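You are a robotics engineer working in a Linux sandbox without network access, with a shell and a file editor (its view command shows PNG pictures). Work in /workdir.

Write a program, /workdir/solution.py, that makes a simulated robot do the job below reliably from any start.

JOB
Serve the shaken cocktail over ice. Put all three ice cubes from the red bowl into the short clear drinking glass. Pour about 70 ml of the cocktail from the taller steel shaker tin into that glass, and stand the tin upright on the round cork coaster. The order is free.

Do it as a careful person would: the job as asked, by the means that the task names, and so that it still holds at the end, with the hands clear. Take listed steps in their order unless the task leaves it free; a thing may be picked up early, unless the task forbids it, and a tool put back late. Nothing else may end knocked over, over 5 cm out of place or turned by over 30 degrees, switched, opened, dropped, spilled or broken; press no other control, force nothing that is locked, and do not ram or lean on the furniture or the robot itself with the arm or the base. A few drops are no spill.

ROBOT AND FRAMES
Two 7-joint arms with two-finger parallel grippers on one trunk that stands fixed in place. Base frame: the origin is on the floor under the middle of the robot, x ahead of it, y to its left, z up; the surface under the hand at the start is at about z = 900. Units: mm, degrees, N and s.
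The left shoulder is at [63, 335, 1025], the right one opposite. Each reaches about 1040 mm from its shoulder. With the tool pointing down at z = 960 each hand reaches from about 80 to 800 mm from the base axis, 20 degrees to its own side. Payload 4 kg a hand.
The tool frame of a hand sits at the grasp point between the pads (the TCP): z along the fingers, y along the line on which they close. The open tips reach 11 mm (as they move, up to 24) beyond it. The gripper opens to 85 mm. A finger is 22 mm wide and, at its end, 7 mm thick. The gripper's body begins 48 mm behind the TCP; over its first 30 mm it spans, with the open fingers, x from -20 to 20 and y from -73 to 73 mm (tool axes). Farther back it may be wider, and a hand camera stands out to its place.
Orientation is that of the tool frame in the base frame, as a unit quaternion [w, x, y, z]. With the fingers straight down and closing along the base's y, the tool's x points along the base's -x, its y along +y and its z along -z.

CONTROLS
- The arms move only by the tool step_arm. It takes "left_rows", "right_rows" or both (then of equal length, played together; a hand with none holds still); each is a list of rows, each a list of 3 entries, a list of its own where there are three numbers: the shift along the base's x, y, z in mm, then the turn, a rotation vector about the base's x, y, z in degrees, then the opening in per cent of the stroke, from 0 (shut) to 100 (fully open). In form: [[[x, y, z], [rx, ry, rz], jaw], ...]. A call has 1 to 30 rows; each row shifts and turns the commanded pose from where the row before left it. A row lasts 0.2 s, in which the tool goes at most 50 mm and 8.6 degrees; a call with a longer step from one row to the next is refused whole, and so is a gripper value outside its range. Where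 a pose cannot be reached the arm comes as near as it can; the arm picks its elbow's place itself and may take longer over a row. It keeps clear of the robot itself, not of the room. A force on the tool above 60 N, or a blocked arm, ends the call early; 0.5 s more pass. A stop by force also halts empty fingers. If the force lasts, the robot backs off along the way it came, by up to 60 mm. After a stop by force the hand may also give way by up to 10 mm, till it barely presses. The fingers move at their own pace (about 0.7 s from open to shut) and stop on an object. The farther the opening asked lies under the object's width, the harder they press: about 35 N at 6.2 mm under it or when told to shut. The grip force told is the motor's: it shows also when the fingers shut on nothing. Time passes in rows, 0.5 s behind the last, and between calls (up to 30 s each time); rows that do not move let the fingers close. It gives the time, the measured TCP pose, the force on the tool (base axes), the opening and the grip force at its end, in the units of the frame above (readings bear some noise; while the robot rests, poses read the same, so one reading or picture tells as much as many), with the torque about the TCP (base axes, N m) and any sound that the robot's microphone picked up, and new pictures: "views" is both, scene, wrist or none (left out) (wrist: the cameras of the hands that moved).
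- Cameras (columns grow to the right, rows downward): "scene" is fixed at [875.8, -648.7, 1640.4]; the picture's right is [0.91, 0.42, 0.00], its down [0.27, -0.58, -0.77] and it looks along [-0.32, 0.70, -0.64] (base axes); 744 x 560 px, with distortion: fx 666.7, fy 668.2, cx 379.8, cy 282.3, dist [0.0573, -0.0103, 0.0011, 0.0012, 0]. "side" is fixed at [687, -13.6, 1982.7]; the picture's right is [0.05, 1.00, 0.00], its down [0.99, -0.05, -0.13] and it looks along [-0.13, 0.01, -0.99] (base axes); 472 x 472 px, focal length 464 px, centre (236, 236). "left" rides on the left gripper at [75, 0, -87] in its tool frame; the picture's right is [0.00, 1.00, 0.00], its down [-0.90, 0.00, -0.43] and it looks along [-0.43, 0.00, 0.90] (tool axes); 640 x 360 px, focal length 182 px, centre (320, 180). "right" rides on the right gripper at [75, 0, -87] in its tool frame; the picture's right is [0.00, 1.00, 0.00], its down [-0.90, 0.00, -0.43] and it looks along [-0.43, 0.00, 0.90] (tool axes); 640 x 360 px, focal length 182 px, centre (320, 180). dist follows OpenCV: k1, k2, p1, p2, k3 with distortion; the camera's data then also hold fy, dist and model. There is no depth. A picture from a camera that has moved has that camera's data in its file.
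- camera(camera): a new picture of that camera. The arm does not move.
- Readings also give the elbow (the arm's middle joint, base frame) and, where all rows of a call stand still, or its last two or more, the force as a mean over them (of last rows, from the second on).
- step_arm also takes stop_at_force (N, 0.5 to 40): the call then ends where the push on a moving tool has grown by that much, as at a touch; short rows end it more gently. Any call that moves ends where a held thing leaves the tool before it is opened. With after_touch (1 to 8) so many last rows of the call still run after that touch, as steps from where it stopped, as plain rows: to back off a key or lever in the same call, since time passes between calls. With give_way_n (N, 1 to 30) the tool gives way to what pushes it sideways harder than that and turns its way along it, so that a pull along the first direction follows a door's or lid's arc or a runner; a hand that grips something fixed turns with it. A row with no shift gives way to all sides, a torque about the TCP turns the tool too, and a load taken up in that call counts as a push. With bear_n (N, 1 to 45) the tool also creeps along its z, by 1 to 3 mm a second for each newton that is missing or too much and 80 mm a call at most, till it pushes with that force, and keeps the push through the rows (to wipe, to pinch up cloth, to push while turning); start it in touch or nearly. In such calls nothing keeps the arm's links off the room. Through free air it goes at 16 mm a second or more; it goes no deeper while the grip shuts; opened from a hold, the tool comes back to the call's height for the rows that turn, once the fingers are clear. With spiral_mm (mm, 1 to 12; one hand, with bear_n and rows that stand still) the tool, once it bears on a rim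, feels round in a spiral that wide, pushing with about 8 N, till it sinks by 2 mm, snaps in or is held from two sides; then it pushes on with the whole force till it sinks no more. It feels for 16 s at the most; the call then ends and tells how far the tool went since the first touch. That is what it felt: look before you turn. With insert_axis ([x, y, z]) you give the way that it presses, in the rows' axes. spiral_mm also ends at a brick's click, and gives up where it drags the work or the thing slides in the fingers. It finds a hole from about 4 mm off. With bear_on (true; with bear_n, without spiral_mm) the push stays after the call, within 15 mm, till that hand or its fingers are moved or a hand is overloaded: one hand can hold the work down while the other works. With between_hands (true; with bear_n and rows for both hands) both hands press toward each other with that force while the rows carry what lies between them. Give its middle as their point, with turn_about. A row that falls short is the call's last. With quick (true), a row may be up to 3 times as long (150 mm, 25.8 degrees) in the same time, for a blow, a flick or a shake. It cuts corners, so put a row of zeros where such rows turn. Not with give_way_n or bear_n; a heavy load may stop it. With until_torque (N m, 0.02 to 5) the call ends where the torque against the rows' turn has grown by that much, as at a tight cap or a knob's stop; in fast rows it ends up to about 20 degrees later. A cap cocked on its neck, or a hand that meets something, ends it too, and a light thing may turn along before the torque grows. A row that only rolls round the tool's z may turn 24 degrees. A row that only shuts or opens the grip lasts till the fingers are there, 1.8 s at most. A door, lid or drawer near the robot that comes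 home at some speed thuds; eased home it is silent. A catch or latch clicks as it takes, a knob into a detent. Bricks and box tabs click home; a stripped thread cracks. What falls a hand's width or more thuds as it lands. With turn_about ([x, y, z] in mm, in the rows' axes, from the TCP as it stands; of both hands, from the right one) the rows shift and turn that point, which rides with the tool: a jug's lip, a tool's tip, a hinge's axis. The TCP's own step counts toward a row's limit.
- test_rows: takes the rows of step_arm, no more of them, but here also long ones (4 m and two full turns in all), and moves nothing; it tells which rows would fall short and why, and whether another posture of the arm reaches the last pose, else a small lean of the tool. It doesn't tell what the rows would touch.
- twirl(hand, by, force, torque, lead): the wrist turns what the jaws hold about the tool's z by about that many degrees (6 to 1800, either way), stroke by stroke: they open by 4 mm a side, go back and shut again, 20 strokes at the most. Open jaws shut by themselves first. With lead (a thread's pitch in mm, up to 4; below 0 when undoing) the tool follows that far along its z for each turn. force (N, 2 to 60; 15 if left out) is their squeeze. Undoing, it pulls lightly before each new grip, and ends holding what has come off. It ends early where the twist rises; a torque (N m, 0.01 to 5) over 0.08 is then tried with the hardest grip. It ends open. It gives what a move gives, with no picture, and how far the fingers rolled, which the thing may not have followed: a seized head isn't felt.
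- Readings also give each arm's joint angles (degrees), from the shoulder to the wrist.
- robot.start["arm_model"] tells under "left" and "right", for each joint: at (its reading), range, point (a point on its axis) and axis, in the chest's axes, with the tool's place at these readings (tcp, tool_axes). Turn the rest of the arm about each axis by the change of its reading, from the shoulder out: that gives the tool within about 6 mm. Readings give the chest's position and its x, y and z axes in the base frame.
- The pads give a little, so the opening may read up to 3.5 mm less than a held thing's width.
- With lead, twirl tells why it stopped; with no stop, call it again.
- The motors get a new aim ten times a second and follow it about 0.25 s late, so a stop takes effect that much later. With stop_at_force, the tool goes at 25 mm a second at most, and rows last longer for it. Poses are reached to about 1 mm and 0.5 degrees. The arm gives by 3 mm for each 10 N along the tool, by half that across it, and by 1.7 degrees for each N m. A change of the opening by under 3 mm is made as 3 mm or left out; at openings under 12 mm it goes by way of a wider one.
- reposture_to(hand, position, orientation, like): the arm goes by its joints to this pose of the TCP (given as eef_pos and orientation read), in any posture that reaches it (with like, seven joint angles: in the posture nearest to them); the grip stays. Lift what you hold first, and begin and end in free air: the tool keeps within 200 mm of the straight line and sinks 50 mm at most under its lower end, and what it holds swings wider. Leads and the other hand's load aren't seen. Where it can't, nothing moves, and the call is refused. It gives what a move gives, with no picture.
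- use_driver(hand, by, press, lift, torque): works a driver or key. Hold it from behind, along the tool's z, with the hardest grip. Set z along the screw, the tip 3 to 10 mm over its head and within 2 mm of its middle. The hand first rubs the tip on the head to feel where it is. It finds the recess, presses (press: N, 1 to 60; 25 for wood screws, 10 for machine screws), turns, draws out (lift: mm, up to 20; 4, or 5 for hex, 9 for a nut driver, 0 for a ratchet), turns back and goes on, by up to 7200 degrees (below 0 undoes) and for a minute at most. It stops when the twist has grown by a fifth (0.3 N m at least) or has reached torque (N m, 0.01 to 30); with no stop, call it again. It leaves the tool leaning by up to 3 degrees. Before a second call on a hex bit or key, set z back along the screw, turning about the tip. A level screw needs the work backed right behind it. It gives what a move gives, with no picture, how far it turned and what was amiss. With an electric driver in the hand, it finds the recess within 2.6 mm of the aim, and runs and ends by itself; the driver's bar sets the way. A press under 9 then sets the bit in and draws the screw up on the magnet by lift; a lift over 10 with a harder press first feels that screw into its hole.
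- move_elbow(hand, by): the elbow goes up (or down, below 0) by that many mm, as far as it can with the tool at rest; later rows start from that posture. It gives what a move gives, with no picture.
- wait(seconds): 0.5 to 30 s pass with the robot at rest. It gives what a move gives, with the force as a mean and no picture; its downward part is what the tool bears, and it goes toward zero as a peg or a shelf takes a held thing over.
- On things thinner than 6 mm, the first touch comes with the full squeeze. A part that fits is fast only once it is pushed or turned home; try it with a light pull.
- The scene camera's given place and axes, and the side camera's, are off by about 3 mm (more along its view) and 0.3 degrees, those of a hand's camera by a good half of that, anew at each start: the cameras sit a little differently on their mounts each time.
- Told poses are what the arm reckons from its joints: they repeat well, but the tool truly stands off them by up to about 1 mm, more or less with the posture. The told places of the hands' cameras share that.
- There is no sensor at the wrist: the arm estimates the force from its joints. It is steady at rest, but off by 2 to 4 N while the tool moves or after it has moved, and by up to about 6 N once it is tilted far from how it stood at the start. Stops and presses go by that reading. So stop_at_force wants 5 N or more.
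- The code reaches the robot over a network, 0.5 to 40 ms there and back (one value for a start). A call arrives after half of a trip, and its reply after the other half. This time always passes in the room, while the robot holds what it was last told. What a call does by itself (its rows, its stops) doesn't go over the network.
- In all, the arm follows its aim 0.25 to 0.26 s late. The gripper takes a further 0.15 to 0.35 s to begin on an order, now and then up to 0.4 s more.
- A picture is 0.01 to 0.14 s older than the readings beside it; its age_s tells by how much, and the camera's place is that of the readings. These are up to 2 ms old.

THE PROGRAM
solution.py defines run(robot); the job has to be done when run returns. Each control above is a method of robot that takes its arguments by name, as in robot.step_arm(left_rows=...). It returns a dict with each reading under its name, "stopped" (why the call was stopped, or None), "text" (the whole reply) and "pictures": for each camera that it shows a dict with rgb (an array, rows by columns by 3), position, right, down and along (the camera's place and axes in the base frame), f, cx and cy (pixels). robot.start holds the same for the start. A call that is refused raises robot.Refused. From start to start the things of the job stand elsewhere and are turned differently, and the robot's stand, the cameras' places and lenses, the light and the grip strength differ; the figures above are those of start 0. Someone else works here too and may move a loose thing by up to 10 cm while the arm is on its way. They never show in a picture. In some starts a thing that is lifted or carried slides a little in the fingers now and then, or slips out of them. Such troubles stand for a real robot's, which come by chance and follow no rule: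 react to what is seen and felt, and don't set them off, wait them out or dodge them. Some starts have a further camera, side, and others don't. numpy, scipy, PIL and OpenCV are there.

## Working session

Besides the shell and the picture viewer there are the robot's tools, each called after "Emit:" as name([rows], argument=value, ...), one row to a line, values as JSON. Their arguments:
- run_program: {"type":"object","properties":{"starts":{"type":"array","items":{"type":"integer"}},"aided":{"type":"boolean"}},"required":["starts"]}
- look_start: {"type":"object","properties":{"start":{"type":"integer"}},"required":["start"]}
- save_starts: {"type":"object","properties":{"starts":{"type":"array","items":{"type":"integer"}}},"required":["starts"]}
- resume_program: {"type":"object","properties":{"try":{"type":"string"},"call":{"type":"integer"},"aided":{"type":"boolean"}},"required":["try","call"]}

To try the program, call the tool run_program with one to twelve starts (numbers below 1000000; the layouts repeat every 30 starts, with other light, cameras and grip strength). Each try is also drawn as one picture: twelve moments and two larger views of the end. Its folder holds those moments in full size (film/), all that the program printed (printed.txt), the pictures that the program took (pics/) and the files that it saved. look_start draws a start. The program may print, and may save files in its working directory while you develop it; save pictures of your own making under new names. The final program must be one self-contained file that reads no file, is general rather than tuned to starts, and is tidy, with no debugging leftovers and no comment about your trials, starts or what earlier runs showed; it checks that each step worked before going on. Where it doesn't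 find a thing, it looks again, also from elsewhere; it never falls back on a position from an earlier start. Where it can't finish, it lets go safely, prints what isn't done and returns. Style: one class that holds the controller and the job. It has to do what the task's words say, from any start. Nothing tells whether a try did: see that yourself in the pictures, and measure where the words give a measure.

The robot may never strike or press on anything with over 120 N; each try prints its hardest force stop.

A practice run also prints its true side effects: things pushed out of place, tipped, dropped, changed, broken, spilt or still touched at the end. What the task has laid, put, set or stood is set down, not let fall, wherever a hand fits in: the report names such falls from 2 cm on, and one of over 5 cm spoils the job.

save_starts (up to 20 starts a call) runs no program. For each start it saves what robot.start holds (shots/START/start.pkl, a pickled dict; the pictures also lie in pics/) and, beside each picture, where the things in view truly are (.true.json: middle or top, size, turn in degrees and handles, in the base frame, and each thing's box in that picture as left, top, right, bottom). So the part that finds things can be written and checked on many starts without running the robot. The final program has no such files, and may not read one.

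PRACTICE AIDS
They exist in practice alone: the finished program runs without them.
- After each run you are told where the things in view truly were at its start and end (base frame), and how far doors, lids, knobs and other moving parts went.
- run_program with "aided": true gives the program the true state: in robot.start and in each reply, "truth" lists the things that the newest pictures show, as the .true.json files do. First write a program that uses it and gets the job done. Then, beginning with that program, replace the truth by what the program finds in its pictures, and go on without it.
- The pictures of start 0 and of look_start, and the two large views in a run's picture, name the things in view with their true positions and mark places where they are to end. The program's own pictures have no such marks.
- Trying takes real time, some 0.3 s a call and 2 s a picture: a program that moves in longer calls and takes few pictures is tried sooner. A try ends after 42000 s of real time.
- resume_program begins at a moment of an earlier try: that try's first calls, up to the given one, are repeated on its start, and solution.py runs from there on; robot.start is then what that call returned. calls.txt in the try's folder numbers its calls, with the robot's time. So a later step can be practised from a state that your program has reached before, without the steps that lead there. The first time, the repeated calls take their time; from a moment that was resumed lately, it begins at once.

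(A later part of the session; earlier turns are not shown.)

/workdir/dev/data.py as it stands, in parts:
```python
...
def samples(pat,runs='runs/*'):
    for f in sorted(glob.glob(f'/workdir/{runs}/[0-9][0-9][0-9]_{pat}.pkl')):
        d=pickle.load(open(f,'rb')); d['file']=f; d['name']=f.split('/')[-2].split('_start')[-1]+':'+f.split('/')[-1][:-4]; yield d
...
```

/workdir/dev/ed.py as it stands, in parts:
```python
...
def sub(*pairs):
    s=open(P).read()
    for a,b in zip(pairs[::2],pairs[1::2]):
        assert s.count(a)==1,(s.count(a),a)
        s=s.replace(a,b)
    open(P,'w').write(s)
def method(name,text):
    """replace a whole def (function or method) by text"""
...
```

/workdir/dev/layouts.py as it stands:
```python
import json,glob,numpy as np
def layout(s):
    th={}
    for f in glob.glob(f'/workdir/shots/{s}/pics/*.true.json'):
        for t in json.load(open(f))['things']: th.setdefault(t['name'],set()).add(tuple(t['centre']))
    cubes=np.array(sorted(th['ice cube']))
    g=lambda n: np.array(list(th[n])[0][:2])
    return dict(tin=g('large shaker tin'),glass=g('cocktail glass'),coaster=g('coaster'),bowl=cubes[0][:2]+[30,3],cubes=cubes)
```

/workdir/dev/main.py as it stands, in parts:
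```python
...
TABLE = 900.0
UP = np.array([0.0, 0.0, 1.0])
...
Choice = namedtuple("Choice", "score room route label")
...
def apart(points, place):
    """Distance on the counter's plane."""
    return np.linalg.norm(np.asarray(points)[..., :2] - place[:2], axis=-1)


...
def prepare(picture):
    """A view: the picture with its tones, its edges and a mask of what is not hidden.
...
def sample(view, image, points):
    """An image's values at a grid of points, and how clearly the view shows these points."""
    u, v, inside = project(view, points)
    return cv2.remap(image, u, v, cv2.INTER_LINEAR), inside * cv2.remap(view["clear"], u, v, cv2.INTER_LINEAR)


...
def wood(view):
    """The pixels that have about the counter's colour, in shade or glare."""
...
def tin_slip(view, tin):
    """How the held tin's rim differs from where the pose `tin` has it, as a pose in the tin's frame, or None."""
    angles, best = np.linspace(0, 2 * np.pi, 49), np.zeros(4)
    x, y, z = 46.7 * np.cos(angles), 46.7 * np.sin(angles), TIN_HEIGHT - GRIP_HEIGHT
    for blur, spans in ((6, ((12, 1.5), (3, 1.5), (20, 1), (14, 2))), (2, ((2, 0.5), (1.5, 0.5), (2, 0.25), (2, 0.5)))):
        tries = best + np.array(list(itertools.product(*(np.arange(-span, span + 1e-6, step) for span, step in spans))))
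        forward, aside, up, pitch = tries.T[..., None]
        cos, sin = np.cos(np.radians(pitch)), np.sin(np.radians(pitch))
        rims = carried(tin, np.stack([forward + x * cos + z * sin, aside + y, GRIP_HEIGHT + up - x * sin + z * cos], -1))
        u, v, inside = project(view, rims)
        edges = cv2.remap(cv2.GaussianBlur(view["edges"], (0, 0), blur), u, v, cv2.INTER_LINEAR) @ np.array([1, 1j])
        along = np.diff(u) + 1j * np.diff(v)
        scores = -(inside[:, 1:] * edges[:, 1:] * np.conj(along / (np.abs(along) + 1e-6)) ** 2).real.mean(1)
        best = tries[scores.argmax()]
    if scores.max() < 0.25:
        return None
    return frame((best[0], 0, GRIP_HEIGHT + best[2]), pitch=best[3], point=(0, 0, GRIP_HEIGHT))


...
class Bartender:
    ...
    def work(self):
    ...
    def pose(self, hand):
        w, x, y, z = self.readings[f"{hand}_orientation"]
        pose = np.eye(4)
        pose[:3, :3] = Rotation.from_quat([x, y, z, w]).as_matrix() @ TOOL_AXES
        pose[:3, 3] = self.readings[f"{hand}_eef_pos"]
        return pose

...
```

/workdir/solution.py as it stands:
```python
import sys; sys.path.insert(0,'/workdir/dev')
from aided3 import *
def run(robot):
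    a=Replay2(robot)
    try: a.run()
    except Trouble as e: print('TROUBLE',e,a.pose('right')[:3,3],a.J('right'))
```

```bash
cd /workdir; sed -n 700,1200p dev/main.py; cat dev/ed.py; cat dev/test2.py
```

```text
            views = self.look("right")
            self.map_tall_things(views)
            if not self.confirm("glass", views):
                return self.start_over("glass", away)
        upright, leaning = self.pour_pose(heading, 0), self.pour_pose(heading, 45)
        self.travel("left", upright, speed=120, turn=25)
        try:
            self.travel("left", leaning, speed=80, turn=20)
            self.check_grip()
            done = self.confirm("glass", self.look("right")) and self.fill(heading)
        finally:
            self.move("left", leaning, upright, speed=100, turn=25)
        if not done:
            return self.start_over("glass", away)
        self.travel(*away)
        return True

    def fill(self, heading):
        """Tilts the tin bit by bit till the glass holds its portion; ends early if the glass has moved."""
        self.travel("left", self.pour_pose(heading, 62), speed=40, turn=10)
        view, = self.look("right")
        if not self.confirm("glass", [view]):
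            return False
        rim, tilt, width = glass_rim(view, self.places["glass"]), 68.0, self.readings["left_grip_width"]
        while tilt < 96 and self.poured < PORTION - 4:
            self.travel("left", self.pour_pose(heading, tilt), speed=30, turn=4)
            self.wait(2.0)
            self.poured = drink_level(self.look("right")[0], rim, self.poured + 75) or self.poured
            if self.poured >= PORTION - 4:  # the stream makes waves: stop it and read the calm level
                self.travel("left", self.pour_pose(heading, tilt - 8), speed=40, turn=15)
                self.wait(2.0)
                self.poured = drink_level(self.look("right")[0], rim, self.poured + 30) or self.poured
            if abs(self.readings["left_grip_width"] - width) > 0.6:
                width = self.readings["left_grip_width"]
                self.check_grip()
            tilt += np.clip((PORTION - self.poured) / 26, 0.3, 2.0)
        self.travel("left", self.pour_pose(heading, 66), speed=40, turn=15)
        return True

    # Standing the tin down

    def stand_route(self, place, foot, heading):
        down, back = frame([*place, foot], heading) @ self.grip, -ahead(heading)
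        return [moved(down, (CARRY - foot) * UP), down, moved(down, 25 * back + 8 * UP), moved(down, 45 * back + 50 * UP), moved(down, 55 * back + 150 * UP)]

    def plan_stand(self, place, foot):
        away = unit(place - self.places["glass"])
        options = ((self.stand_route(place + aside * away, foot, heading), -0.03 * abs(heading - 10) - 0.4 * aside, (heading, aside * away))
                   for heading, aside in itertools.product(range(-60, 95, 5), (0, 10)))
        return self.rank("left", options, ["glass", "bowl"])[0]

    def stand_tin(self, place, foot):
        plan = self.plan_stand(place, foot)
        heading, aside = plan.label
        self.travel("left", plan.route[0], speed=120, turn=25)
        self.check_grip()
        self.set_down(place + aside, foot, heading)

    def set_down(self, place, foot, heading):
        """Lowers the tin till it stands, lets go and backs off."""
        _, down, *leave = self.stand_route(place, foot, heading)
        self.travel("left", moved(down, 14 * UP), speed=60)
        if not self.move("left", moved(down, -14 * UP), speed=10, stop_at_force=6):
            raise RuntimeError("the tin met nothing to stand on")
        sunk = gap(down, self.pose("left"))[0][2]
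        self.set_fingers("left", 85)
        self.grip, self.places["tin"], self.tin_foot = None, place, foot
        self.travel("left", *(moved(pose, sunk * UP) for pose in leave), speed=60)

    def overlook_options(self, place, blockers):
        """Poses from which the right hand's camera sees a place past the blocking balls."""
        poses = [frame(np.array([*place, height]) - back * ahead(heading), heading, pitch)
                 for heading, pitch, back, height in itertools.product(range(0, 125, 15), (25, 40, 55), (150, 230, 310, 400), (1130, 1200, 1280))
                 if np.degrees(np.arctan2(height + 100 - TABLE, back + 30)) > pitch - 5]
        for pose in [*poses, frame(*LOOKOUTS["right"][0])]:
            ray = np.linspace(carried(pose, CAMERA), [*place, TABLE], 20)[:13]
            view_room = (cdist(ray, blockers[:, :3]) - blockers[:, 3]).min()
            yield [pose], -0.04 * np.linalg.norm(ray[0] - [*place, TABLE]) + 0.3 * min(view_room - 25, 0), None

    def coaster_view(self):
        tin = self.tin_pose() if self.grip is not None else frame([*self.places["tin"], self.tin_foot])
        return [hide(view, carried(tin, outline("tin"))) for view in self.look("right")]

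    def put_on_coaster(self):
        if self.grip is None:
            self.repeat(self.take_tin, "take the tin")
        plan = self.plan_stand(self.places["coaster"], COASTER_TOP)
        (heading, aside), coming = plan.label, self.swept("left", *plan.route)
        options = [(route, merit - crowding(self.leeway("right", route * 2, (), coming)), label)
                   for route, merit, label in self.overlook_options(self.places["coaster"], self.limb("left", plan.route[1][None])[0])]
        self.travel("right", *self.rank("right", options, ["bowl", "glass"], self.swept("left"))[0].route)
        self.travel("left", plan.route[0], speed=120, turn=25)
        self.check_grip()
        if not self.confirm("coaster", self.coaster_view()):
            return self.start_over("coaster")
        place = self.places["coaster"] + aside
        above, down = self.stand_route(place, COASTER_TOP, heading)[:2]
        self.travel("left", above, moved(down, 35 * UP), speed=80)
        self.check_grip()
        if self.has_left("coaster", self.coaster_view()):
            return self.start_over("coaster", ("left", above))
        self.set_down(place, COASTER_TOP, heading)
        self.has_left("coaster", self.coaster_view())
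        self.confirm("tin", self.look("left"))
        self.on_coaster = not self.unseen and apart(self.places["tin"], self.places["coaster"]) < 20
        self.rest("left")
        return self.on_coaster or self.start_over("tin")

    # The ice

    def drop_route(self, heading, pitch):
        """Poses to see the glass from, to hover over it, and to let go with the fingertips just inside its mouth."""
        depth, shift = np.interp(pitch, [30, 50, 70], [2, 7, 14]), np.interp(pitch, [30, 70], [8, 0])
        release = frame(np.array([*self.places["glass"], GLASS_RIM - depth]) + shift * ahead(heading), heading, pitch, point=(22, 0, 0))
        return [moved(release, 60 * UP - 65 * ahead(heading)), moved(release, 45 * UP), release]

    def plan_drop(self):
        opening, self.opening["right"] = self.opening["right"], 40
        left_arm, plans = self.limb("left", frame(*LOOKOUTS["left"][0])[None])[0], []
        for heading, pitch in itertools.product(range(-30, 100, 10), range(30, 95, 5)):
            route = self.drop_route(heading, pitch)
            plans += self.rank("right", [(route, 0.15 * pitch - 0.03 * abs(heading - 30), (heading, pitch))], ["tin"], left_arm, route[0])
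        self.opening["right"] = opening
        return max(plans, key=lambda plan: plan.score)

    def coaster_is_in_the_way(self):
        """Whether a tin on the coaster would leave the hand too little room to put ice into the glass."""
        self.places["tin"] = self.places["coaster"]
        room = self.plan_drop().room
        self.places["tin"] = self.spare_place
        return room < 20 and self.plan_drop().room > room

    def overview(self):
        """Views of the counter with the arms at rest, in which the tin, the glass and the bowl are left out."""
        self.rest("right")
        self.set_fingers("right", 85)
        self.reposture("right", frame(*LOOKOUTS["right"][0]))
        views = self.look("scene", "side", "left", "right")
        for view, name in itertools.product(views, SHAPES):
            hide(view, outline(name) + [*self.places[name], TABLE])
        return views

    def serve_ice(self):
        before, misses, lost, in_vain = self.overview(), [], False, 0
        self.map_low_things(before)
        for _ in range(18):
            cubes = self.stray_cube(before, misses) if lost or self.served == CUBES else []
            if not cubes and (self.served == CUBES or in_vain > 1):
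                break
            lost = bool(cubes)
            cubes = cubes or self.cubes_in_bowl()
            if not cubes:
                lost, in_vain = True, in_vain + 1
            elif not self.pick_cube(cubes, misses):
                self.move("right", raised(self.pose("right"), CARRY))
            else:
                lost = not self.deliver_cube()
                self.served = min(self.served, CUBES - 1) + (not lost)
        self.rest("right")

    def map_low_things(self, views):
        busy = (clutter(views, self.counter) > 0.2) & (apart(self.counter, self.places["bowl"]) > 110)
        spots_taken = self.counter[::2, ::2][busy[::2, ::2]]
        self.low = np.array([(x, y, z, 8) for x, y, _ in spots_taken for z in (TABLE + 20, TABLE + 50)]).reshape(-1, 4)

    def peek(self, place, bearings):
        """Views of a place on the counter from several sides."""
        views = []
        for bearing in bearings:
            options = []
            for heading, pitch, (away, height) in itertools.product(range(-45, 91, 45), (90, 70, 50, 30), ((95, 1120), (110, 1170), (130, 1260))):
                eye = np.array([*place, height]) + away * ahead(bearing)
                pose = frame(eye, heading, pitch, point=CAMERA)
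                forward, _, up = unit(np.array([*place, TABLE + CUBE_HEIGHT]) - eye) @ pose[:3, :3]
                if -28 < np.degrees(np.arctan2(up, forward)) < 8:
                    options.append(([pose], -0.25 * (height - 1120) - 0.1 * abs(pitch - 90) - 0.05 * abs(heading), None))
            choice = self.rank("right", options, SHAPES)[0]
            if choice.room > 10:
                self.move("right", *choice.route)
                views += self.look("right")
        return views

    def cubes_in_bowl(self):
        self.opening["right"] = 85
        for _ in range(3):
            views = self.peek(self.places["bowl"], (90, 180, -90))
            self.unseen = not views
            if views and self.confirm("bowl", views):
                cubes = find_cubes(views, self.places["bowl"], 46, CUBES - self.served, BOWL_FLOOR)
                return [cube for cube in cubes if cube[3] > 0.08]
            self.start_over("bowl")
        return []

    def stray_cube(self, before, misses):
        """A cube that has come to lie on the counter since the views `before`, if there is one."""
        plane = grid(*COUNTER, 3.0, TABLE + 12)
        scores = novelty(before, self.overview(), plane)
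        for miss in misses:
            scores[apart(plane, miss) < 25] *= 0.8
        score, place = peak(scores, plane)
        if score < 1.3:
            return []
        views = self.peek(place, (90, 180, -90, 0))
        return find_cubes(views, place, 12, 1, TABLE) if views else [np.array([*place, 0, 0])]

    def in_bowl(self, cube):
        return apart(cube, self.places["bowl"]) < 70

    def pick_options(self, cube, cubes, misses):
        """Ways to grip a cube, better where they leave room to the bowl and to the other cubes."""
        in_bowl = self.in_bowl(cube)
        floor = BOWL_FLOOR if in_bowl else TABLE
        headings = [heading for heading in cube[2] % 90 + np.arange(-180, 181, 90) if -80 < heading < 135]
        manners = itertools.product((90, 78, 102), (0, -6, 6, -12, 12), (0, -4, 4)) if in_bowl else ((pitch, 0, 0) for pitch in (90, 72, 56, 44, 35))
        for heading, (pitch, aside, slide) in itertools.product(headings, list(manners)):
            opening = 44 + 2 * abs(aside) if in_bowl else 62
            lean = abs(np.cos(np.radians(pitch)))
            tips = np.array([*cube[:2], floor + 11 * lean]) + (slide + 10 * np.cos(np.radians(pitch))) * ahead(heading) + aside * ahead(heading + 90)
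            pose = frame(tips, heading, pitch, point=(23, 0, 0))
            ends, outside = (carried(pose, points) for points in claw(opening))
            rooms = [np.maximum(bowl_radius(outside[:, 2]) - apart(outside, self.places["bowl"]), outside[:, 2] - BOWL_RIM).min()] if in_bowl else []
            for other in cubes:
                if other is not cube:
                    offset = (ends[:, :2] - other[:2]) @ [1, 1j] * np.exp(-1j * np.radians(other[2]))
                    rooms.append(np.maximum(np.abs(offset.real), np.abs(offset.imag)).min() - CUBE_WIDTH / 2)
            failed = sum(apart(miss, cube) < 10 and abs(miss[2] - heading) < 20 for miss in misses)
            merit = (-20 * np.exp(-np.maximum(rooms, -15) / 3).sum() - 0.6 * abs(aside) - 0.8 * abs(slide) - 0.04 * abs(heading - 20)
                     - 60 * (pitch != 90) - 0.3 * abs(pitch - 90) - 25 * failed + 100 * min(cube[3], 0.15))
            near = moved(pose, 32 * UP if in_bowl else -45 * pose[:3, 0])
            above = frame([*near[:2, 3], CARRY], heading, pitch if in_bowl else pitch - 15)
            yield [above, near, pose], merit, (cube, heading, pitch, opening)

    def low_things_near(self, place):
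        """Balls for the bowl and the low things round a place on the counter."""
        bowl = [(*(self.places["bowl"] + bowl_radius(z) * ahead(angle)[:2]), z, 8) for z in np.linspace(TABLE + 10, BOWL_RIM - 8, 5) for angle in range(0, 360, 12)]
        return np.vstack([bowl, self.low[apart(self.low, place) < 330]])

    def pick_cube(self, cubes, misses):
        """Lifts a cube. Its sides taper, so it holds only in upright fingers that reach right down to its foot."""
        options = sorted((option for cube in cubes for option in self.pick_options(cube, cubes, misses)), key=lambda option: -option[1])
        in_bowl = self.in_bowl(cubes[0])
        self.opening["right"] = 62
        others = () if in_bowl else self.low_things_near(cubes[0])
        choice = self.rank("right", options[:30], ["glass", "tin"], others)[0]
        (above, near, down), (cube, heading, pitch, opening) = choice.route, choice.label
        misses.append(np.array([*cube[:2], heading]))
        self.opening["right"] = opening
        if choice.room < -10 or self.move("right", above) or in_bowl and self.has_left("bowl", self.look("right")):
            return False
        self.move("right", near, speed=80)
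        self.move("right", down, speed=25, stop_at_force=14)
        if gap(down, self.pose("right"))[0][2] < 9 and self.set_fingers("right", 36) < 39:
            self.move("right", moved(down, -3 * UP), speed=25)
            self.set_fingers("right", 18)
            if self.holds_cube() and pitch != 90:
                self.slide_cube(cube, others)
            elif self.holds_cube() and self.carry(near, above, speed=120):
                misses.pop()
                return True
        self.set_fingers("right", opening)
        self.move("right", moved(self.pose("right"), gap(down, near)[0]), speed=80)
        return False

    def slide_cube(self, cube, others):
        """Slides a gripped cube to where upright fingers can take it."""
        pose = moved(self.pose("right"), 2 * UP)
        if self.in_bowl(cube):
            self.move("right", moved(pose, [*(0.6 * (self.places["bowl"] - cube[:2])), 0]), speed=25, stop_at_force=12)
            return
        options = []
        for bearing, length in itertools.product(range(0, 360, 20), (40, 80, 120, 170, 220)):
            shift = length * ahead(bearing)
            beyond = max(apart(cube[:2] + shift[:2], self.shoulder["right"]) - DOWNWARD_REACH, 0)
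            options.append(([moved(pose, shift)], -0.5 * beyond - 0.02 * length, None))
        self.move("right", *self.rank("right", options, ["glass", "tin"], others)[0].route, speed=50)

    def holds_cube(self):
        return self.opening["right"] < 20 and 21 < self.readings["right_grip_width"] < 36

    def carry_options(self, goal):
        """Routes to a pose, better where they pass over bare counter."""
        start = self.pose("right")
        halfway = moved(start, gap(start, goal)[0] / 2)
        halfway[:3, :3] = Rotation.from_rotvec(gap(start, goal)[1] / 2, degrees=True).as_matrix() @ start[:3, :3]
        across = unit(np.cross(gap(start, goal)[0], UP) + 1e-6)
        for aside, up in itertools.product(range(-150, 151, 50), (0, 70)):
            route = [moved(halfway, aside * across + up * UP), goal]
            path = between([start, *route], 20, 90)[:, :3, 3]
            overflown = (cdist(path[:, :2], self.low[:, :2]).min(1, initial=500) < 25).sum()
            yield route, -1.5 * overflown - 0.04 * abs(aside) - 0.1 * up, None

    def deliver_cube(self):
        """Carries the held cube to the glass and lets it go there; tells whether it was held till then."""
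        for _ in range(5):
            plan = self.plan_drop()
            if plan.room < 0:
                raise RuntimeError("the hand has no room over the glass")
            via, lookout = self.rank("right", self.carry_options(plan.route[0]), SHAPES)[0].route
            if not self.carry(via, lookout):
                return False
            if self.confirm("glass", self.look("right")):
                _, hover, release = self.drop_route(*plan.label)
                if not self.carry(hover):
                    return False
                fingers = carried(self.pose("right"), claw(CUBE_WIDTH)[0])
                if not self.has_left("glass", [hide(view, fingers) for view in self.look("right")]):
                    if not self.move("right", release, speed=25, stop_at_force=8) or not self.holds_cube():
                        self.set_fingers("right", max(self.readings["right_grip_width"], CUBE_WIDTH) + 7)
                        self.travel("right", hover, speed=80)
                        self.move("right", lookout, via)
                        return True
                if not self.carry(hover, lookout):
                    return False
            self.start_over("glass")
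        raise RuntimeError("couldn't bring the ice over the glass")

    def carry(self, *route, speed=180):
        """Moves the held cube; tells whether it is still held."""
        why = self.move("right", *route, speed=speed, turn=40)
        if why and self.holds_cube():
            self.wait(1.0)
            if self.holds_cube():
                raise RuntimeError(f"the right hand didn't get through: {why}")
        return self.holds_cube()

    def return_cube(self):
        above = frame([*self.places["bowl"], CARRY], 0, 90)
        self.move("right", raised(self.pose("right"), 1130))
        self.travel("right", above)
        self.move("right", moved(above, (BOWL_FLOOR + 23 - CARRY) * UP), speed=25, stop_at_force=8)
        self.set_fingers("right", 44)


def run(robot):
    Bartender(robot).work()
P='/workdir/dev/main.py'
def sub(*pairs):
    s=open(P).read()
    for a,b in zip(pairs[::2],pairs[1::2]):
        assert s.count(a)==1,(s.count(a),a)
        s=s.replace(a,b)
    open(P,'w').write(s)
def method(name,text):
    """replace a whole def (function or method) by text"""
    import re
    s=open(P).read()
    m=re.search(r'^( *)def '+name+r'\(.*?(?=^\1(?:def |@|# |class )|^def |^class |\Z)',s,re.S|re.M); assert m,name
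    tail='\n\n' if m.group(1) else '\n\n\n'
    if m.group(1) and s[m.end():].startswith('def '): tail='\n\n\n'
    s=s[:m.start()]+(text.strip('\n')+tail if text.strip() else '')+s[m.end():]
    open(P,'w').write(s)
from test1 import *; from mont import mont
class R: pass
def bot(s):
    r=R(); r.start=pickle.load(open(f'/workdir/shots/{s}/start.pkl','rb')); return M.Bartender(r)
if __name__=='__main__':
  ims=[];lab=[]
  for d in samples('survey','runs/01[012]*'):
    s=int(d['name'].split(':')[0]); run=d['file'].split('/')[-2]; b=bot(s)
    V=[M.prepare(p) for n,p in b.robot.start['pictures'].items() if n!='side']+[M.prepare(d['pictures'][c]) for c in('left','right')]
    t=time.time(); out=[]
    for n in M.RINGS:
        p=M.find(V,n); out.append(None if p is None else (p-d['places'][n]).round().tolist()); b.places[n]=d['places'][n]
    t=time.time()-t; b.map_tall_things(V); T0=b.tall.copy(); bare0=b.bare.copy()
    for g in samples('glass[01]','runs/'+run): b.map_tall_things([M.prepare(g['pictures']['right'])])
    O=[M.prepare(d['pictures'][c]) for c in('scene','left','right')]
    for v in O:
        for n in M.SHAPES: M.hide(v,M.outline(n)+[*b.places[n],900])
    b.map_low_things(O)
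    print(s,out,round(t,1),len(T0),len(b.tall),len(b.low))
    im=cv2.cvtColor((np.nan_to_num(bare0)*150).astype(np.uint8),8); im=cv2.resize(im,None,fx=2,fy=2,interpolation=0); o=b.counter[0,0,:2]
    px=lambda p:tuple(int(x) for x in ((np.array(p[:2])-o)/2.5)[::-1])
    for p in b.low: cv2.circle(im,px(p),1,(255,128,0),-1)
    for p in T0: cv2.circle(im,px(p),2,(0,255,255),-1)
    for p in b.tall: cv2.circle(im,px(p),2,(0,255,0),-1)
    P=d['places']
    for p,r in ((P['tin'],47),(P['glass'],38),(P['coaster'],50),(P['bowl'],92),(P['bowl']+[-25,677],60),(P['bowl']+[75,186],70)): cv2.circle(im,px(p),int(r/2.5),(0,0,255),1)
    ims.append(im);lab.append(s)
  cv2.imwrite('/workdir/view/a.png',mont(ims,3,1,lab))
  a=next(samples('survey','runs/012_start5')); c=next(samples('lookout','runs/012_start5'))
  for cams in (('scene','left','right'),('scene','left','right','side'),('scene','right')):
    A,B=([M.prepare(x['pictures'][n]) for n in cams] for x in (a,c))
    for v in A+B:
        for n in M.SHAPES: M.hide(v,M.outline(n)+[*a['places'][n],900])
    P=M.grid(*M.COUNTER,3.,912); S=M.novelty(A,B,P); s,p=M.peak(S,P); print(cams,s,p,M.peak(S*(M.apart(P,p)>40),P))
  print(M.find_cubes([M.prepare(d['pictures']['right']) for d in samples('near','runs/012_start5')],p,12,1,900),'true 802 19 19')
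  print([b.limb('left',M.frame(*l)[None])[1] for l in M.LOOKOUTS['left']],[b.limb('right',M.frame(*l)[None])[1] for l in M.LOOKOUTS['right']])
```

```bash
cd /workdir/dev; cat data.py test1.py | head -80; cat show.sh; cat mont.py; cat base.py | head -60; ls ../runs; ls ../runs/012_start5 | head -30
```

```text
import glob,pickle,cv2,numpy as np
def samples(pat,runs='runs/*'):
    for f in sorted(glob.glob(f'/workdir/{runs}/[0-9][0-9][0-9]_{pat}.pkl')):
        d=pickle.load(open(f,'rb')); d['file']=f; d['name']=f.split('/')[-2].split('_start')[-1]+':'+f.split('/')[-1][:-4]; yield d
def bgr(v): return v['rgb'][...,::-1].copy()
from data import *; import main as M, time
from layouts import layout
def pose(r,h):
    w,x,y,z=r[h+'_orientation']; P=np.eye(4); P[:3,:3]=M.Rotation.from_quat([x,y,z,w]).as_matrix()@M.TOOL_AXES; P[:3,3]=r[h+'_eef_pos']; return P
def truth(d,n): return next((t for t in d['truth'] if t['name']==n),None)
if __name__=='__main__':
  for tag,cam,name,fl,mask in (('tin0','left','tin',900,0),('tin1','left','tin',900,0),('placed','left','tin',906,0),('glass0','right','glass',900,0),('glass1','right','glass',900,0),('glass2','right','glass',900,0),('glass3','right','glass',900,0),('drop0','right','glass',900,0),('drop1','right','glass',900,0),('drop1','right','glass',900,'f'),('coaster1','right','coaster',900,'t'),('coaster2','right','coaster',900,'t'),('placed','right','coaster',900,'p'),('bowl0','right','bowl',900,0),('bowl1','right','bowl',900,0),('peek','right','bowl',900,0)):
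    out=[];seen=set()
    for d in samples(tag,'runs/01[012]*'):
        s=d['name'].split(':')[0]
        if s in seen and tag!='peek' or len(out)>7: continue
        seen.add(s); v=M.prepare(d['pictures'][cam]); c=d['places'][name]
        if mask=='f': M.hide(v,M.carried(pose(d['readings'],'right'),M.claw(31)[0]))
        if mask=='t': M.hide(v,M.carried(pose(d['readings'],'left')@np.linalg.inv(M.TIN_GRIP),M.outline('tin')))
        if mask=='p': M.hide(v,M.outline('tin')+[*d['places']['tin'],906])
        P=M.grid(c,225,1,fl); E=M.evidence(v,name,P); dist=M.apart(P,c)
        b,p=M.peak(E*(dist<16),P); e=p-c
        out.append(f'{100*b:3.0f}/{100*E[(dist>35)&(dist<125)].max():2.0f}({e[0]:+.0f},{e[1]:+.0f})')
    print(f'{tag:8s} {cam:5s} {name:7s}',' '.join(out))
#!/bin/bash
grep -v "^t=" runs/$1/printed.txt | cut -c1-${2:-220}
import sys,cv2,numpy as np
def mont(files,cols,scale=1.0,labels=None):
    ims=[cv2.imread(f) if isinstance(f,str) else f for f in files]
    ims=[cv2.resize(i,None,fx=scale,fy=scale,interpolation=cv2.INTER_AREA if scale<1 else cv2.INTER_CUBIC) for i in ims]
    h=max(i.shape[0] for i in ims);w=max(i.shape[1] for i in ims)
    rows=(len(ims)+cols-1)//cols
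    out=np.zeros((rows*h,cols*w,3),np.uint8)
    for k,i in enumerate(ims):
        r,c=divmod(k,cols); out[r*h:r*h+i.shape[0],c*w:c*w+i.shape[1]]=i
        if labels: cv2.putText(out,str(labels[k]),(c*w+5,r*h+20),0,0.6,(0,255,255),2)
    return out
if __name__=='__main__':
    cv2.imwrite(sys.argv[1],mont(sys.argv[4:],int(sys.argv[2]),float(sys.argv[3]),[f.split('/')[-1][:-4] for f in sys.argv[4:]]))
import numpy as np, pickle
from scipy.spatial.transform import Rotation as Rot
def unit(v): v=np.asarray(v,float); return v/np.linalg.norm(v)
def frame(z,x):
    z=unit(z); x=np.asarray(x,float); x=unit(x-z*(x@z)); return np.column_stack([x,np.cross(z,x),z])
def rot(axis,deg): return Rot.from_rotvec(unit(axis)*np.radians(deg)).as_matrix()
DOWN=frame([0,0,-1],[-1,0,0])
class Ctl:
    def __init__(s,robot):
        s.r=robot; s.last=robot.start; s.jaw={h:min(100,robot.start[h+'_grip_width']/0.85) for h in ('left','right')}
        s.cmd={h:s.pose(h) for h in ('left','right')}
    def note(s,rep):
        if 'left_eef_pos' in rep or 'right_eef_pos' in rep: s.last={**s.last,**rep}
        return rep
    def pose(s,h):
        q=s.last[h+'_orientation']; return np.array(s.last[h+'_eef_pos'],float),Rot.from_quat([q[1],q[2],q[3],q[0]]).as_matrix()
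    def rows(s,h,p,R,jaw,v=40,w=8):
        p0,R0=s.cmd[h]; p=p0 if p is None else np.asarray(p,float); R=R0 if R is None else R; s.cmd[h]=(p,R)
        d=p-p0; rv=np.degrees(Rot.from_matrix(R@R0.T).as_rotvec())
        n=int(max(1,np.ceil(np.linalg.norm(d)/v),np.ceil(np.linalg.norm(rv)/w)))
        return [[(d/n).tolist(),(rv/n).tolist(),float(jaw)]]*n
    def go(s,h,p=None,R=None,mm=None,v=40,w=8,say=True,**kw):
        if mm is not None: s.jaw[h]=min(100,mm/0.85)
        rows=s.rows(h,p,R,s.jaw[h],v,w)
        for i in range(0,len(rows),30):
            rep=s.note(s.r.step_arm(**{h+'_rows':rows[i:i+30]},**kw))
            if rep['stopped']: s.cmd[h]=s.pose(h); break
        if np.linalg.norm(s.cmd[h][0]-s.pose(h)[0])>6: print('SHORT',s.cmd[h][0]); s.cmd[h]=s.pose(h)
        if say: s.say(h,rep)
        return rep
    def grip(s,h,mm):
        s.jaw[h]=min(100,mm/0.85); rep=s.note(s.r.step_arm(**{h+'_rows':[[[0,0,0],[0,0,0],s.jaw[h]]]*3})); s.say(h,rep); return rep
    def repost(s,h,p,R,like):
        q=Rot.from_matrix(R).as_quat()
        rep=s.note(s.r.reposture_to(hand=h,position=[float(v) for v in p],orientation=[float(q[3]),*map(float,q[:3])],like=[float(v) for v in like])); s.cmd[h]=s.pose(h); s.say(h,rep); return rep
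    def say(s,h,rep):
        print(f"t={rep['time']} {h} p={rep[h+'_eef_pos']} F={rep[h+'_ft_force']} w={rep[h+'_grip_width']} gf={rep[h+'_finger_force']} J={np.round(rep[h+'_joint angles']).astype(int).tolist()} {(rep['stopped'] or '')[:90]}", {k:v for k,v in rep.items() if 'sound' in k})
    def cam(s,c,name=None):
        rep=s.r.camera(camera=c)
        if name: pickle.dump(rep,open(name+'.pkl','wb'))
        return rep
def things(rep,name):
    T=rep['truth']
    if isinstance(T,dict): T=T.get('things',T)
    return [t for t in T if t['name']==name]
003_start3
004_start3
005_start3
006_start3
007_start17
008_start17
009_start17
010_start27
011_start1
011_start11
011_start12
011_start20
011_start24
011_start7
012_start38
012_start5
013_start5
014_start5
015_start24
016_start24
001_survey.pkl
002_peek.pkl
003_peek.pkl
004_peek.pkl
005_peek.pkl
006_dip.pkl
007_dip.pkl
008_dip.pkl
009_pre.pkl
010_peek.pkl
011_peek.pkl
012_peek.pkl
013_peek.pkl
014_dip.pkl
015_dip.pkl
016_dip.pkl
017_pre.pkl
018_peek.pkl
019_peek.pkl
020_peek.pkl
021_peek.pkl
022_dip.pkl
023_dip.pkl
024_dip.pkl
025_pre.pkl
026_peek.pkl
027_peek.pkl
028_peek.pkl
029_peek.pkl
030_dip.pkl
```

```bash
cd /workdir/dev; cat > e1.py <<'EOF'
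from ed import *
method('clutter','''
def clutter(views, plane):
    """How busy, or unlike the counter, each place looks from nearly all sides that show it."""
    busy = []
    for view in views:
        image = cv2.GaussianBlur(np.maximum(np.linalg.norm(view["edges"], axis=2) ** 2, 1 - wood(view)), (0, 0), 1.5)
        values, seen = sample(view, image, plane + 35 * UP)
        busy.append(np.where(seen > 0, cv2.GaussianBlur(values, (0, 0), 2), np.inf))
    least, second = np.sort(busy, axis=0)[:2]
    return np.nan_to_num((least + second) / 2, posinf=0)
''')
method('map_low_things','''
    def map_low_things(self, views):
        taken = cv2.morphologyEx((clutter(views, self.counter) > 0.2).astype(np.uint8), cv2.MORPH_CLOSE, np.ones((5, 5), np.uint8))
        places = self.counter[::3, ::3][taken[::3, ::3] > 0]
        places = places[(apart(places, self.places["bowl"]) > 110) & (places[:, 0] > 400) & (apart(places, self.shoulder["right"]) < 1000)]
        self.low = np.array([(x, y, z, 10) for x, y, _ in places for z in (TABLE + 20, TABLE + 50)]).reshape(-1, 4)
''')
EOF
python e1.py; python test2.py
```

```text
27 [[1.0, -1.0], [2.0, 1.0], [0.0, 1.0], [2.0, 1.0]] 2.5 145 84 1334
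1 [[0.0, -1.0], [-1.0, 1.0], [0.0, 1.0], [1.0, 3.0]] 2.4 123 104 1124
11 [[-1.0, -2.0], [2.0, 4.0], [-2.0, 1.0], [-1.0, 2.0]] 2.4 103 64 1102
12 [[1.0, -1.0], [5.0, -2.0], [0.0, -1.0], [0.0, -1.0]] 2.4 151 95 1260
20 [[0.0, -1.0], [1.0, 0.0], [0.0, 1.0], [2.0, 0.0]] 2.4 169 106 1506
24 [[-1.0, 2.0], [3.0, 2.0], [-2.0, 1.0], [1.0, 3.0]] 2.4 186 92 1536
7 [[1.0, -2.0], [-1.0, -4.0], [0.0, 1.0], [2.0, 0.0]] 2.3 144 109 1384
38 [[-1.0, 1.0], [1.0, 3.0], [0.0, 3.0], [4.0, -1.0]] 2.4 66 66 1760
5 [[-2.0, 0.0], [-4.0, 2.0], [0.0, 1.0], [0.0, 2.0]] 2.4 114 114 1178
('scene', 'left', 'right') 3.4376852206829898 [802.  24.] (np.float64(1.4008917522754736), array([676., 414.]))
('scene', 'left', 'right', 'side') 5.159018462508351 [802.  21.] (np.float64(1.7248569749135714), array([676., 411.]))
('scene', 'right') 1.7315553033687485 [796.  24.] (np.float64(0.9572207464093969), array([229., 279.]))
[array([7.99000000e+02, 2.00000000e+01, 1.50000000e+01, 6.55433685e-02])] true 802 19 19
[np.float64(144.15857432117133), np.float64(94.0684368170115), np.float64(26.514030789803677), np.float64(40.1927437107875)] [np.float64(161.76988950839018), np.float64(161.76988950839018), np.float64(109.97762853815959), np.float64(135.32891692336352)]
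```

View /workdir/view/a.png

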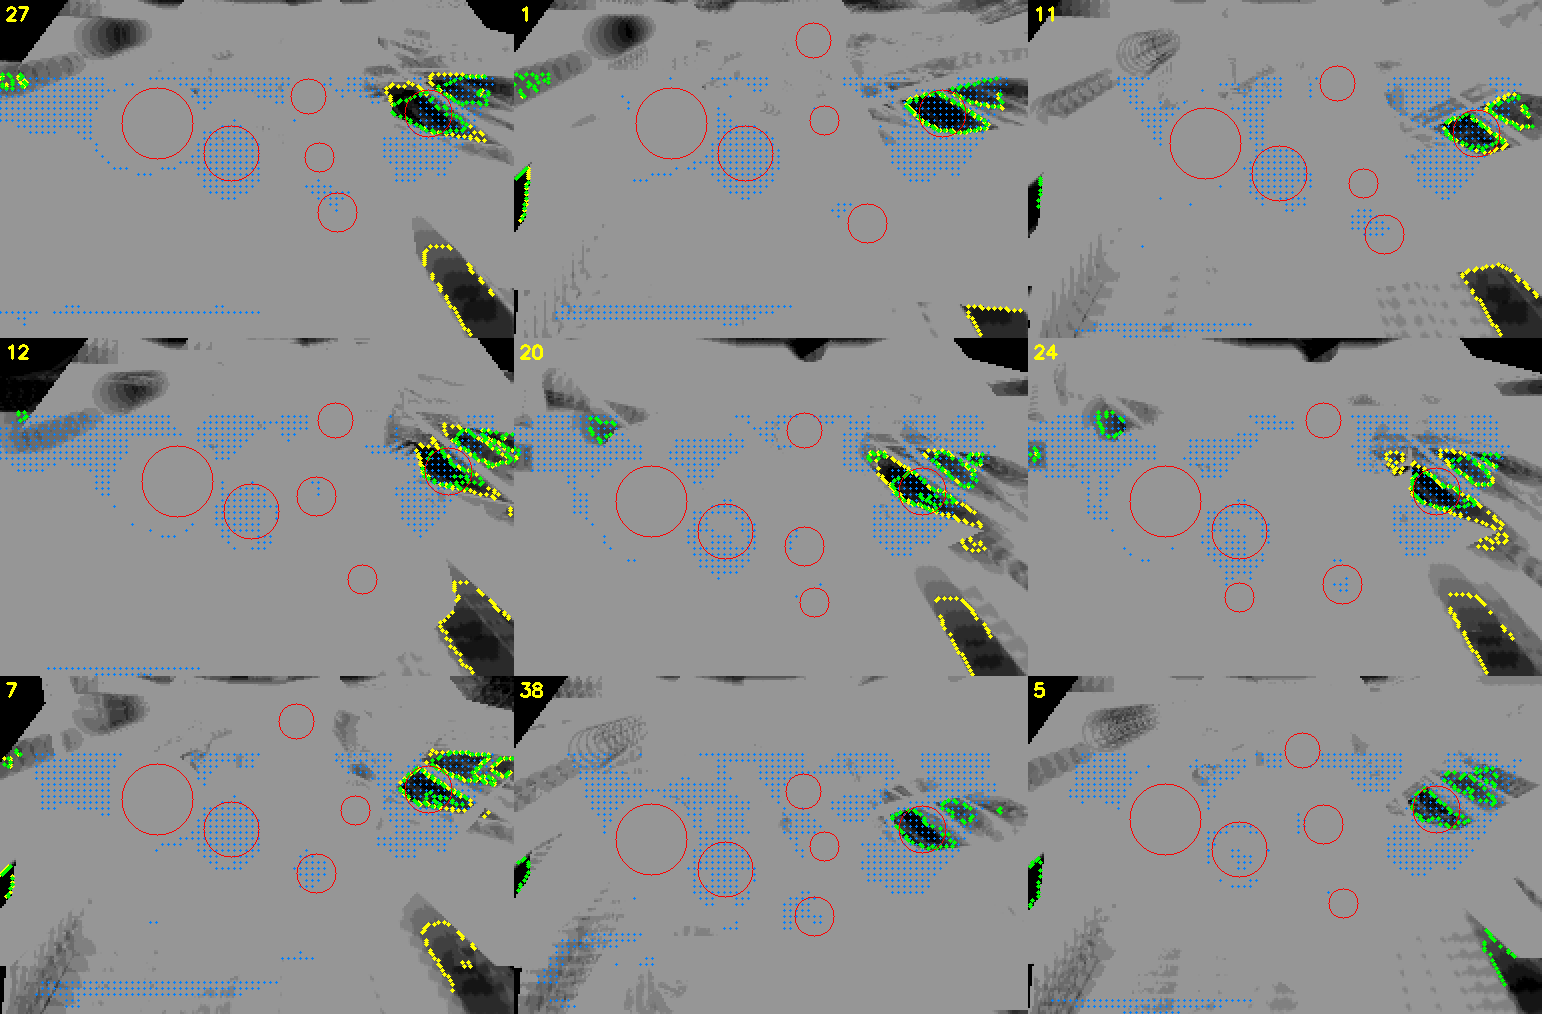

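```bash
cd /workdir/dev; python - <<'EOF'
from ed import *
sub('''        if score < 1.3:
            return []''','''        if score < 1.6:
            return []''')
EOF
cat > tail.py <<'EOF'


# ---- development logging ----
import functools, pickle, time as _time, traceback
_LOG = open("log.txt", "w")
_STATE = {"depth": 0, "bot": None, "n": 0}
def _short(x):
    if isinstance(x, Choice): return f"Choice({x.score:.1f},room {x.room:.0f},{_short(x.label)})"
    if isinstance(x, np.ndarray):
        if x.shape == (4, 4):
            h, r, p = Rotation.from_matrix(x[:3, :3]).as_euler("ZXY", degrees=True)
            return f"<{x[0,3]:.0f},{x[1,3]:.0f},{x[2,3]:.1f} h{h:.0f} p{p:.1f} r{r:.1f}>"
        return str(np.round(x, 2).tolist()) if x.size < 9 else f"arr{x.shape}"
    if isinstance(x, dict): return "view" if "rgb" in x else str({k: _short(v) for k, v in x.items()})
    if isinstance(x, (list, tuple)): return "[" + ",".join(_short(v) for v in x[:6]) + "]"
    if isinstance(x, (float, np.floating)): return f"{x:.2f}"
    return str(x)[:150]
def _say(text):
    bot = _STATE["bot"]
    _LOG.write(f"{bot.readings.get('time', 0):6.1f} " + " " * _STATE["depth"] + text + "\n"); _LOG.flush()
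def _wrap(function, name, enter=False, method=True):
    @functools.wraps(function)
    def wrapped(*args, **options):
        shown = ",".join(_short(a) for a in args[method:]) + "".join(f",{k}={v}" for k, v in options.items())
        if enter: _say(f"{name}({shown[:120]})")
        _STATE["depth"] += 1; began = _time.process_time()
        try: result = function(*args, **options)
        finally: _STATE["depth"] -= 1
        bot, extra = _STATE["bot"], ""
        if name in ("move", "set_fingers"):
            h = args[1]; r = bot.readings
            extra = f" at {_short(bot.pose(h))} F{r[h+'_ft_force']} w{r[h+'_grip_width']} " + " ".join(str(v) for k, v in r.items() if "sound" in k and v)
            for k in [k for k in r if "sound" in k]: del r[k]
        if name in ("confirm", "has_left", "survey", "search"): extra = " " + _short(bot.places)
        spent = _time.process_time() - began
        _say((f"{name} " if enter else f"{name}({shown[:200]}) ") + f"-> {_short(result)}{extra}" + (f" cpu {spent:.1f}" if spent > 1.5 and not enter else ""))
        return result
    return wrapped
for _n in "survey search take_tin pour fill stand_tin set_down put_on_coaster serve_ice cubes_in_bowl stray_cube pick_cube slide_cube deliver_cube let_go start_over overview return_cube".split():
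    if hasattr(Bartender, _n): setattr(Bartender, _n, _wrap(getattr(Bartender, _n), _n, True))
for _n in "move set_fingers reposture confirm has_left plan_pour plan_stand plan_drop coaster_is_in_the_way".split():
    if hasattr(Bartender, _n): setattr(Bartender, _n, _wrap(getattr(Bartender, _n), _n))
for _n in "find tin_slip glass_rim drink_level find_cubes".split():
    globals()[_n] = _wrap(globals()[_n], _n, method=False)
_peak = peak
def peak(scores, plane):
    result = _peak(scores, plane)
    caller = traceback.extract_stack(limit=2)[0].name
    if caller in ("sight", "stray_cube"): _say(f"  peak in {caller} {_short(result)}")
    return result
_look = Bartender.look
def _saving_look(self, *cameras):
    views = _look(self, *cameras); _STATE["n"] += 1
    tag = [f.name for f in traceback.extract_stack() if f.name not in ("wrapped", "_saving_look", "<listcomp>", "<genexpr>")][-1]
    keep = [{k: v for k, v in view.items() if k not in ("tones", "edges", "clear")} for view in views]
    names = [c for c in cameras if c in self.robot.start["pictures"]]
    pickle.dump({"pictures": dict(zip(names, keep)), "places": dict(self.places), "grip": self.grip, "poured": self.poured,
                 "readings": {k: v for k, v in self.readings.items() if k not in ("pictures", "text", "arm_model")}}, open(f"{_STATE['n']:03d}_{tag}.pkl", "wb"))
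    _say(f"look #{_STATE['n']} {cameras}")
    return views
Bartender.look = _saving_look
_rank = Bartender.rank
def _telling_rank(self, *args, **options):
    ranked = _rank(self, *args, **options)
    caller = traceback.extract_stack(limit=2)[0].name
    if ranked and caller in ("take_tin", "put_on_coaster", "peek", "pick_cube", "slide_cube", "deliver_cube"): _say(f"rank in {caller} {_short(ranked[0])}")
    return ranked
Bartender.rank = _telling_rank
def run(robot):
    bot = _STATE["bot"] = Bartender(robot)
    try:
        bot.work()
    finally:
        print(f"t={bot.readings['time']} poured {bot.poured:.1f} served {bot.served} coaster {bot.on_coaster} side {'side' in robot.start['pictures']}")
EOF
cat > build.sh <<'EOF'
#!/bin/bash
cd /workdir; cat dev/main.py dev/tail.py $@ > solution.py; python -c "import ast;ast.parse(open('solution.py').read())"
EOF
chmod +x build.sh; ./build.sh; cd /tmp && python -c "
import sys; sys.path.insert(0,'/workdir'); import solution"
```

```text
(no output)
```

Emit:
run_program(starts=[2])

```text
start 2: the program crashed; ended at 30 s after 12 calls; force stops 0; side effects: large tin is still touched; picture: runs/017_start2/film.png
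truly, at the start (base frame, mm): ice cube middle [579.0, -300.0, 916.0], turned 90.0 degrees; cocktail glass middle [730.0, 153.0, 958.0], turned 8.0 degrees; ice cube middle [608.0, -297.0, 916.0], turned 90.0 degrees; ice cube middle [548.0, -300.0, 917.0], turned 90.0 degrees; large shaker tin middle [414.0, 15.0, 989.0], turned 73.0 degrees; coaster middle [601.0, 208.0, 903.0], turned 4.0 degrees; rosemary sprig middle [403.0, 214.0, 904.0], turned -30.0 degrees; rosemary sprig middle [414.0, 258.0, 922.0], turned 166.0 degrees; rosemary sprig middle [458.0, 199.0, 909.0], turned -11.0 degrees; rosemary sprig middle [458.0, 257.0, 922.0], turned -100.0 degrees; cocktail strainer middle [457.0, -166.0, 908.0], turned 116.0 degrees; rosemary sprig middle [437.0, 257.0, 913.0], turned 175.0 degrees; rosemary sprig middle [398.0, 264.0, 904.0], turned -53.0 degrees; rosemary sprig middle [440.0, 253.0, 904.0], turned -54.0 degrees; rosemary sprig middle [432.0, 282.0, 911.0], turned 174.0 degrees; rosemary sprig middle [484.0, 247.0, 904.0], turned -55.0 degrees
truly, at the end (base frame, mm): ice cube middle [579.0, -300.0, 916.0], turned 90.0 degrees; cocktail glass middle [730.0, 153.0, 958.0], turned 8.0 degrees; ice cube middle [608.0, -297.0, 916.0], turned 90.0 degrees; ice cube middle [548.0, -300.0, 917.0], turned 90.0 degrees; large shaker tin middle [415.0, 15.0, 989.0], turned 72.0 degrees; coaster middle [601.0, 208.0, 903.0], turned 4.0 degrees; rosemary sprig middle [458.0, 199.0, 909.0], turned -11.0 degrees; rosemary sprig middle [403.0, 214.0, 904.0], turned -30.0 degrees; cocktail strainer middle [457.0, -166.0, 908.0], turned 116.0 degrees; rosemary sprig middle [458.0, 257.0, 922.0], turned -100.0 degrees; rosemary sprig middle [440.0, 253.0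, 904.0], turned -54.0 degrees; rosemary sprig middle [484.0, 247.0, 904.0], turned -55.0 degrees; rosemary sprig middle [414.0, 258.0, 922.0], turned 166.0 degrees; rosemary sprig middle [437.0, 257.0, 913.0], turned 175.0 degrees; rosemary sprig middle [398.0, 264.0, 904.0], turned -53.0 degrees; rosemary sprig middle [432.0, 282.0, 911.0], turned 174.0 degrees
t=29.6 poured 0.0 served 0 coaster False side True
Traceback (most recent call last):
  File "solution.py", line 1108, in run
    bot.work()
    ~~~~~~~~^^
  File "solution.py", line 413, in work
    self.repeat(self.take_tin, "take the tin")
    ~~~~~~~~~~~^^^^^^^^^^^^^^^^^^^^^^^^^^^^^^^
  File "solution.py", line 435, in repeat
    if not any(step() for _ in range(7)):
           ~~~^^^^^^^^^^^^^^^^^^^^^^^^^^
  File "solution.py", line 435, in <genexpr>
    if not any(step() for _ in range(7)):
               ~~~~^^
  File "solution.py", line 1063, in wrapped
    try: result = function(*args, **options)
                  ~~~~~~~~^^^^^^^^^^^^^^^^^^
  File "solution.py", line 648, in take_tin
    slip = tin_slip(self.look("left")[0], self.pose("left") @ np.linalg.inv(TIN_GRIP))
  File "solution.py", line 1063, in wrapped
    try: result = function(*args, **options)
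                  ~~~~~~~~^^^^^^^^^^^^^^^^^^
  File "solution.py", line 325, in tin_slip
    edges = cv2.remap(cv2.GaussianBlur(view["edges"], (0, 0), blur), u, v, cv2.INTER_LINEAR) @ np.array([1, 1j])
            ~~~~~~~~~^^^^^^^^^^^^^^^^^^^^^^^^^^^^^^^^^^^^^^^^^^^^^^^^^^^^^^^^^^^^^^^^^^^^^^^
cv2.error: OpenCV(4.12.0) /io/opencv/modules/imgproc/src/imgwarp.cpp:1713: error: (-215:Assertion failed) dst.cols < SHRT_MAX && dst.rows < SHRT_MAX && src.cols < SHRT_MAX && src.rows < SHRT_MAX in function 'remap'
```

```bash
cd /workdir/dev; python - <<'EOF'
from ed import *
sub('((6, ((12, 1.5), (3, 1.5), (20, 1), (14, 2)))','((6, ((12, 2), (2, 2), (20, 1), (14, 2)))')
EOF
cat ../runs/017_start2/log.txt; ls ../runs/011_start1/*.pkl | sed 's/.*_//' | sort | uniq -c | tr '\n' ' '; cat > t3.py <<'EOF'
from test1 import *
for d in samples('take_tin','runs/017*'):
    v=M.prepare(d['pictures']['left']); t=time.time()
    s=M.tin_slip(v,pose(d['readings'],'left')@np.linalg.inv(M.TIN_GRIP)); print(d['name'],None if s is None else s.round(2)[:3].tolist(),time.time()-t)
EOF
python t3.py; ./build.sh
```

```text
   0.0 survey()
   7.5  reposture(right,<450,-200,1220.0 h25 p45.0 r0.0>) -> None
  18.2  reposture(left,<430,120,1230.0 h25 p20.0 r0.0>) -> None
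  18.2  look #1 ('left', 'right')
  18.2  find([view,view,view,view,view,view],tin) -> [412.0, 16.0]
  18.2  find([view,view,view,view,view,view],glass) -> [734.0, 154.0]
  18.2  find([view,view,view,view,view,view],bowl) -> [578.0, -296.0]
  18.2  find([view,view,view,view,view,view],coaster) -> [602.0, 208.0]
  18.2 survey -> None {'tin': '[412.0, 16.0]', 'glass': '[734.0, 154.0]', 'bowl': '[578.0, -296.0]', 'coaster': '[602.0, 208.0]'}
  18.2 take_tin()
  18.2  rank in take_tin Choice(-1.1,room 56,35)
  23.5  move(left,<361,-20,1130.0 h35 p20.0 r0.0>) -> None at <361,-20,1130.0 h35 p20.2 r-0.3> F[0.0, 1.3, 1.3] w85.1 
  23.5  look #2 ('left',)
  23.5     peak in sight [0.76,[415.0, 15.0]]
  23.5  confirm(tin,[view]) -> True {'tin': '[415.0, 15.0]', 'glass': '[734.0, 154.0]', 'bowl': '[578.0, -296.0]', 'coaster': '[602.0, 208.0]'}
  24.7  move(left,<364,-21,1060.0 h35 p20.0 r0.0>) -> None at <364,-20,1059.5 h35 p20.0 r0.1> F[0.4, 0.5, 1.2] w85.1 
  24.7  look #3 ('left',)
  24.7     peak in sight [0.71,[415.0, 15.0]]
  24.7  confirm(tin,[view]) -> True {'tin': '[415.0, 15.0]', 'glass': '[734.0, 154.0]', 'bowl': '[578.0, -296.0]', 'coaster': '[602.0, 208.0]'}
  26.2  move(left,<364,-21,1060.0 h35 p20.0 r0.0>,<368,-18,978.0 h35 p20.0 r0.0>) -> None at <369,-17,978.0 h35 p19.9 r-0.0> F[-0.7, -0.4, 2.0] w85.1 
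  27.9  move(left,<398,3,978.0 h35 p20.0 r0.0>,<409,11,1000.0 h35 p20.0 r0.0>,speed=60) -> None at <410,11,1000.5 h35 p20.2 r-0.0> F[-1.0, 1.1, -0.9] w85.1 
  29.6  set_fingers(left,0) -> 80.80 at <409,10,1000.7 h35 p20.1 r0.0> F[-1.5, -0.1, -0.8] w80.8 
  29.6  look #4 ('left',)
      3 bowl0.pkl       3 bowl1.pkl       3 bowl2.pkl       1 coaster0.pkl       1 coaster1.pkl       1 coaster2.pkl       2 glass0.pkl       2 glass1.pkl       1 glass2.pkl       1 glass3.pkl       1 held.pkl       8 level.pkl       1 lifted.pkl       1 placed.pkl       1 poured.pkl       1 poured0.pkl       2 slip.pkl       1 survey.pkl       1 tin0.pkl       1 tin1.pkl       1 tin2.pkl       1 tin3.pkl 2:002_take_tin None 0.17350506782531738
2:003_take_tin None 0.11762428283691406
2:004_take_tin [[1.0, -0.0, -0.02, 2.75], [0.0, 1.0, -0.0, 0.0], [0.02, 0.0, 1.0, 1.52]] 0.1055002212524414
```

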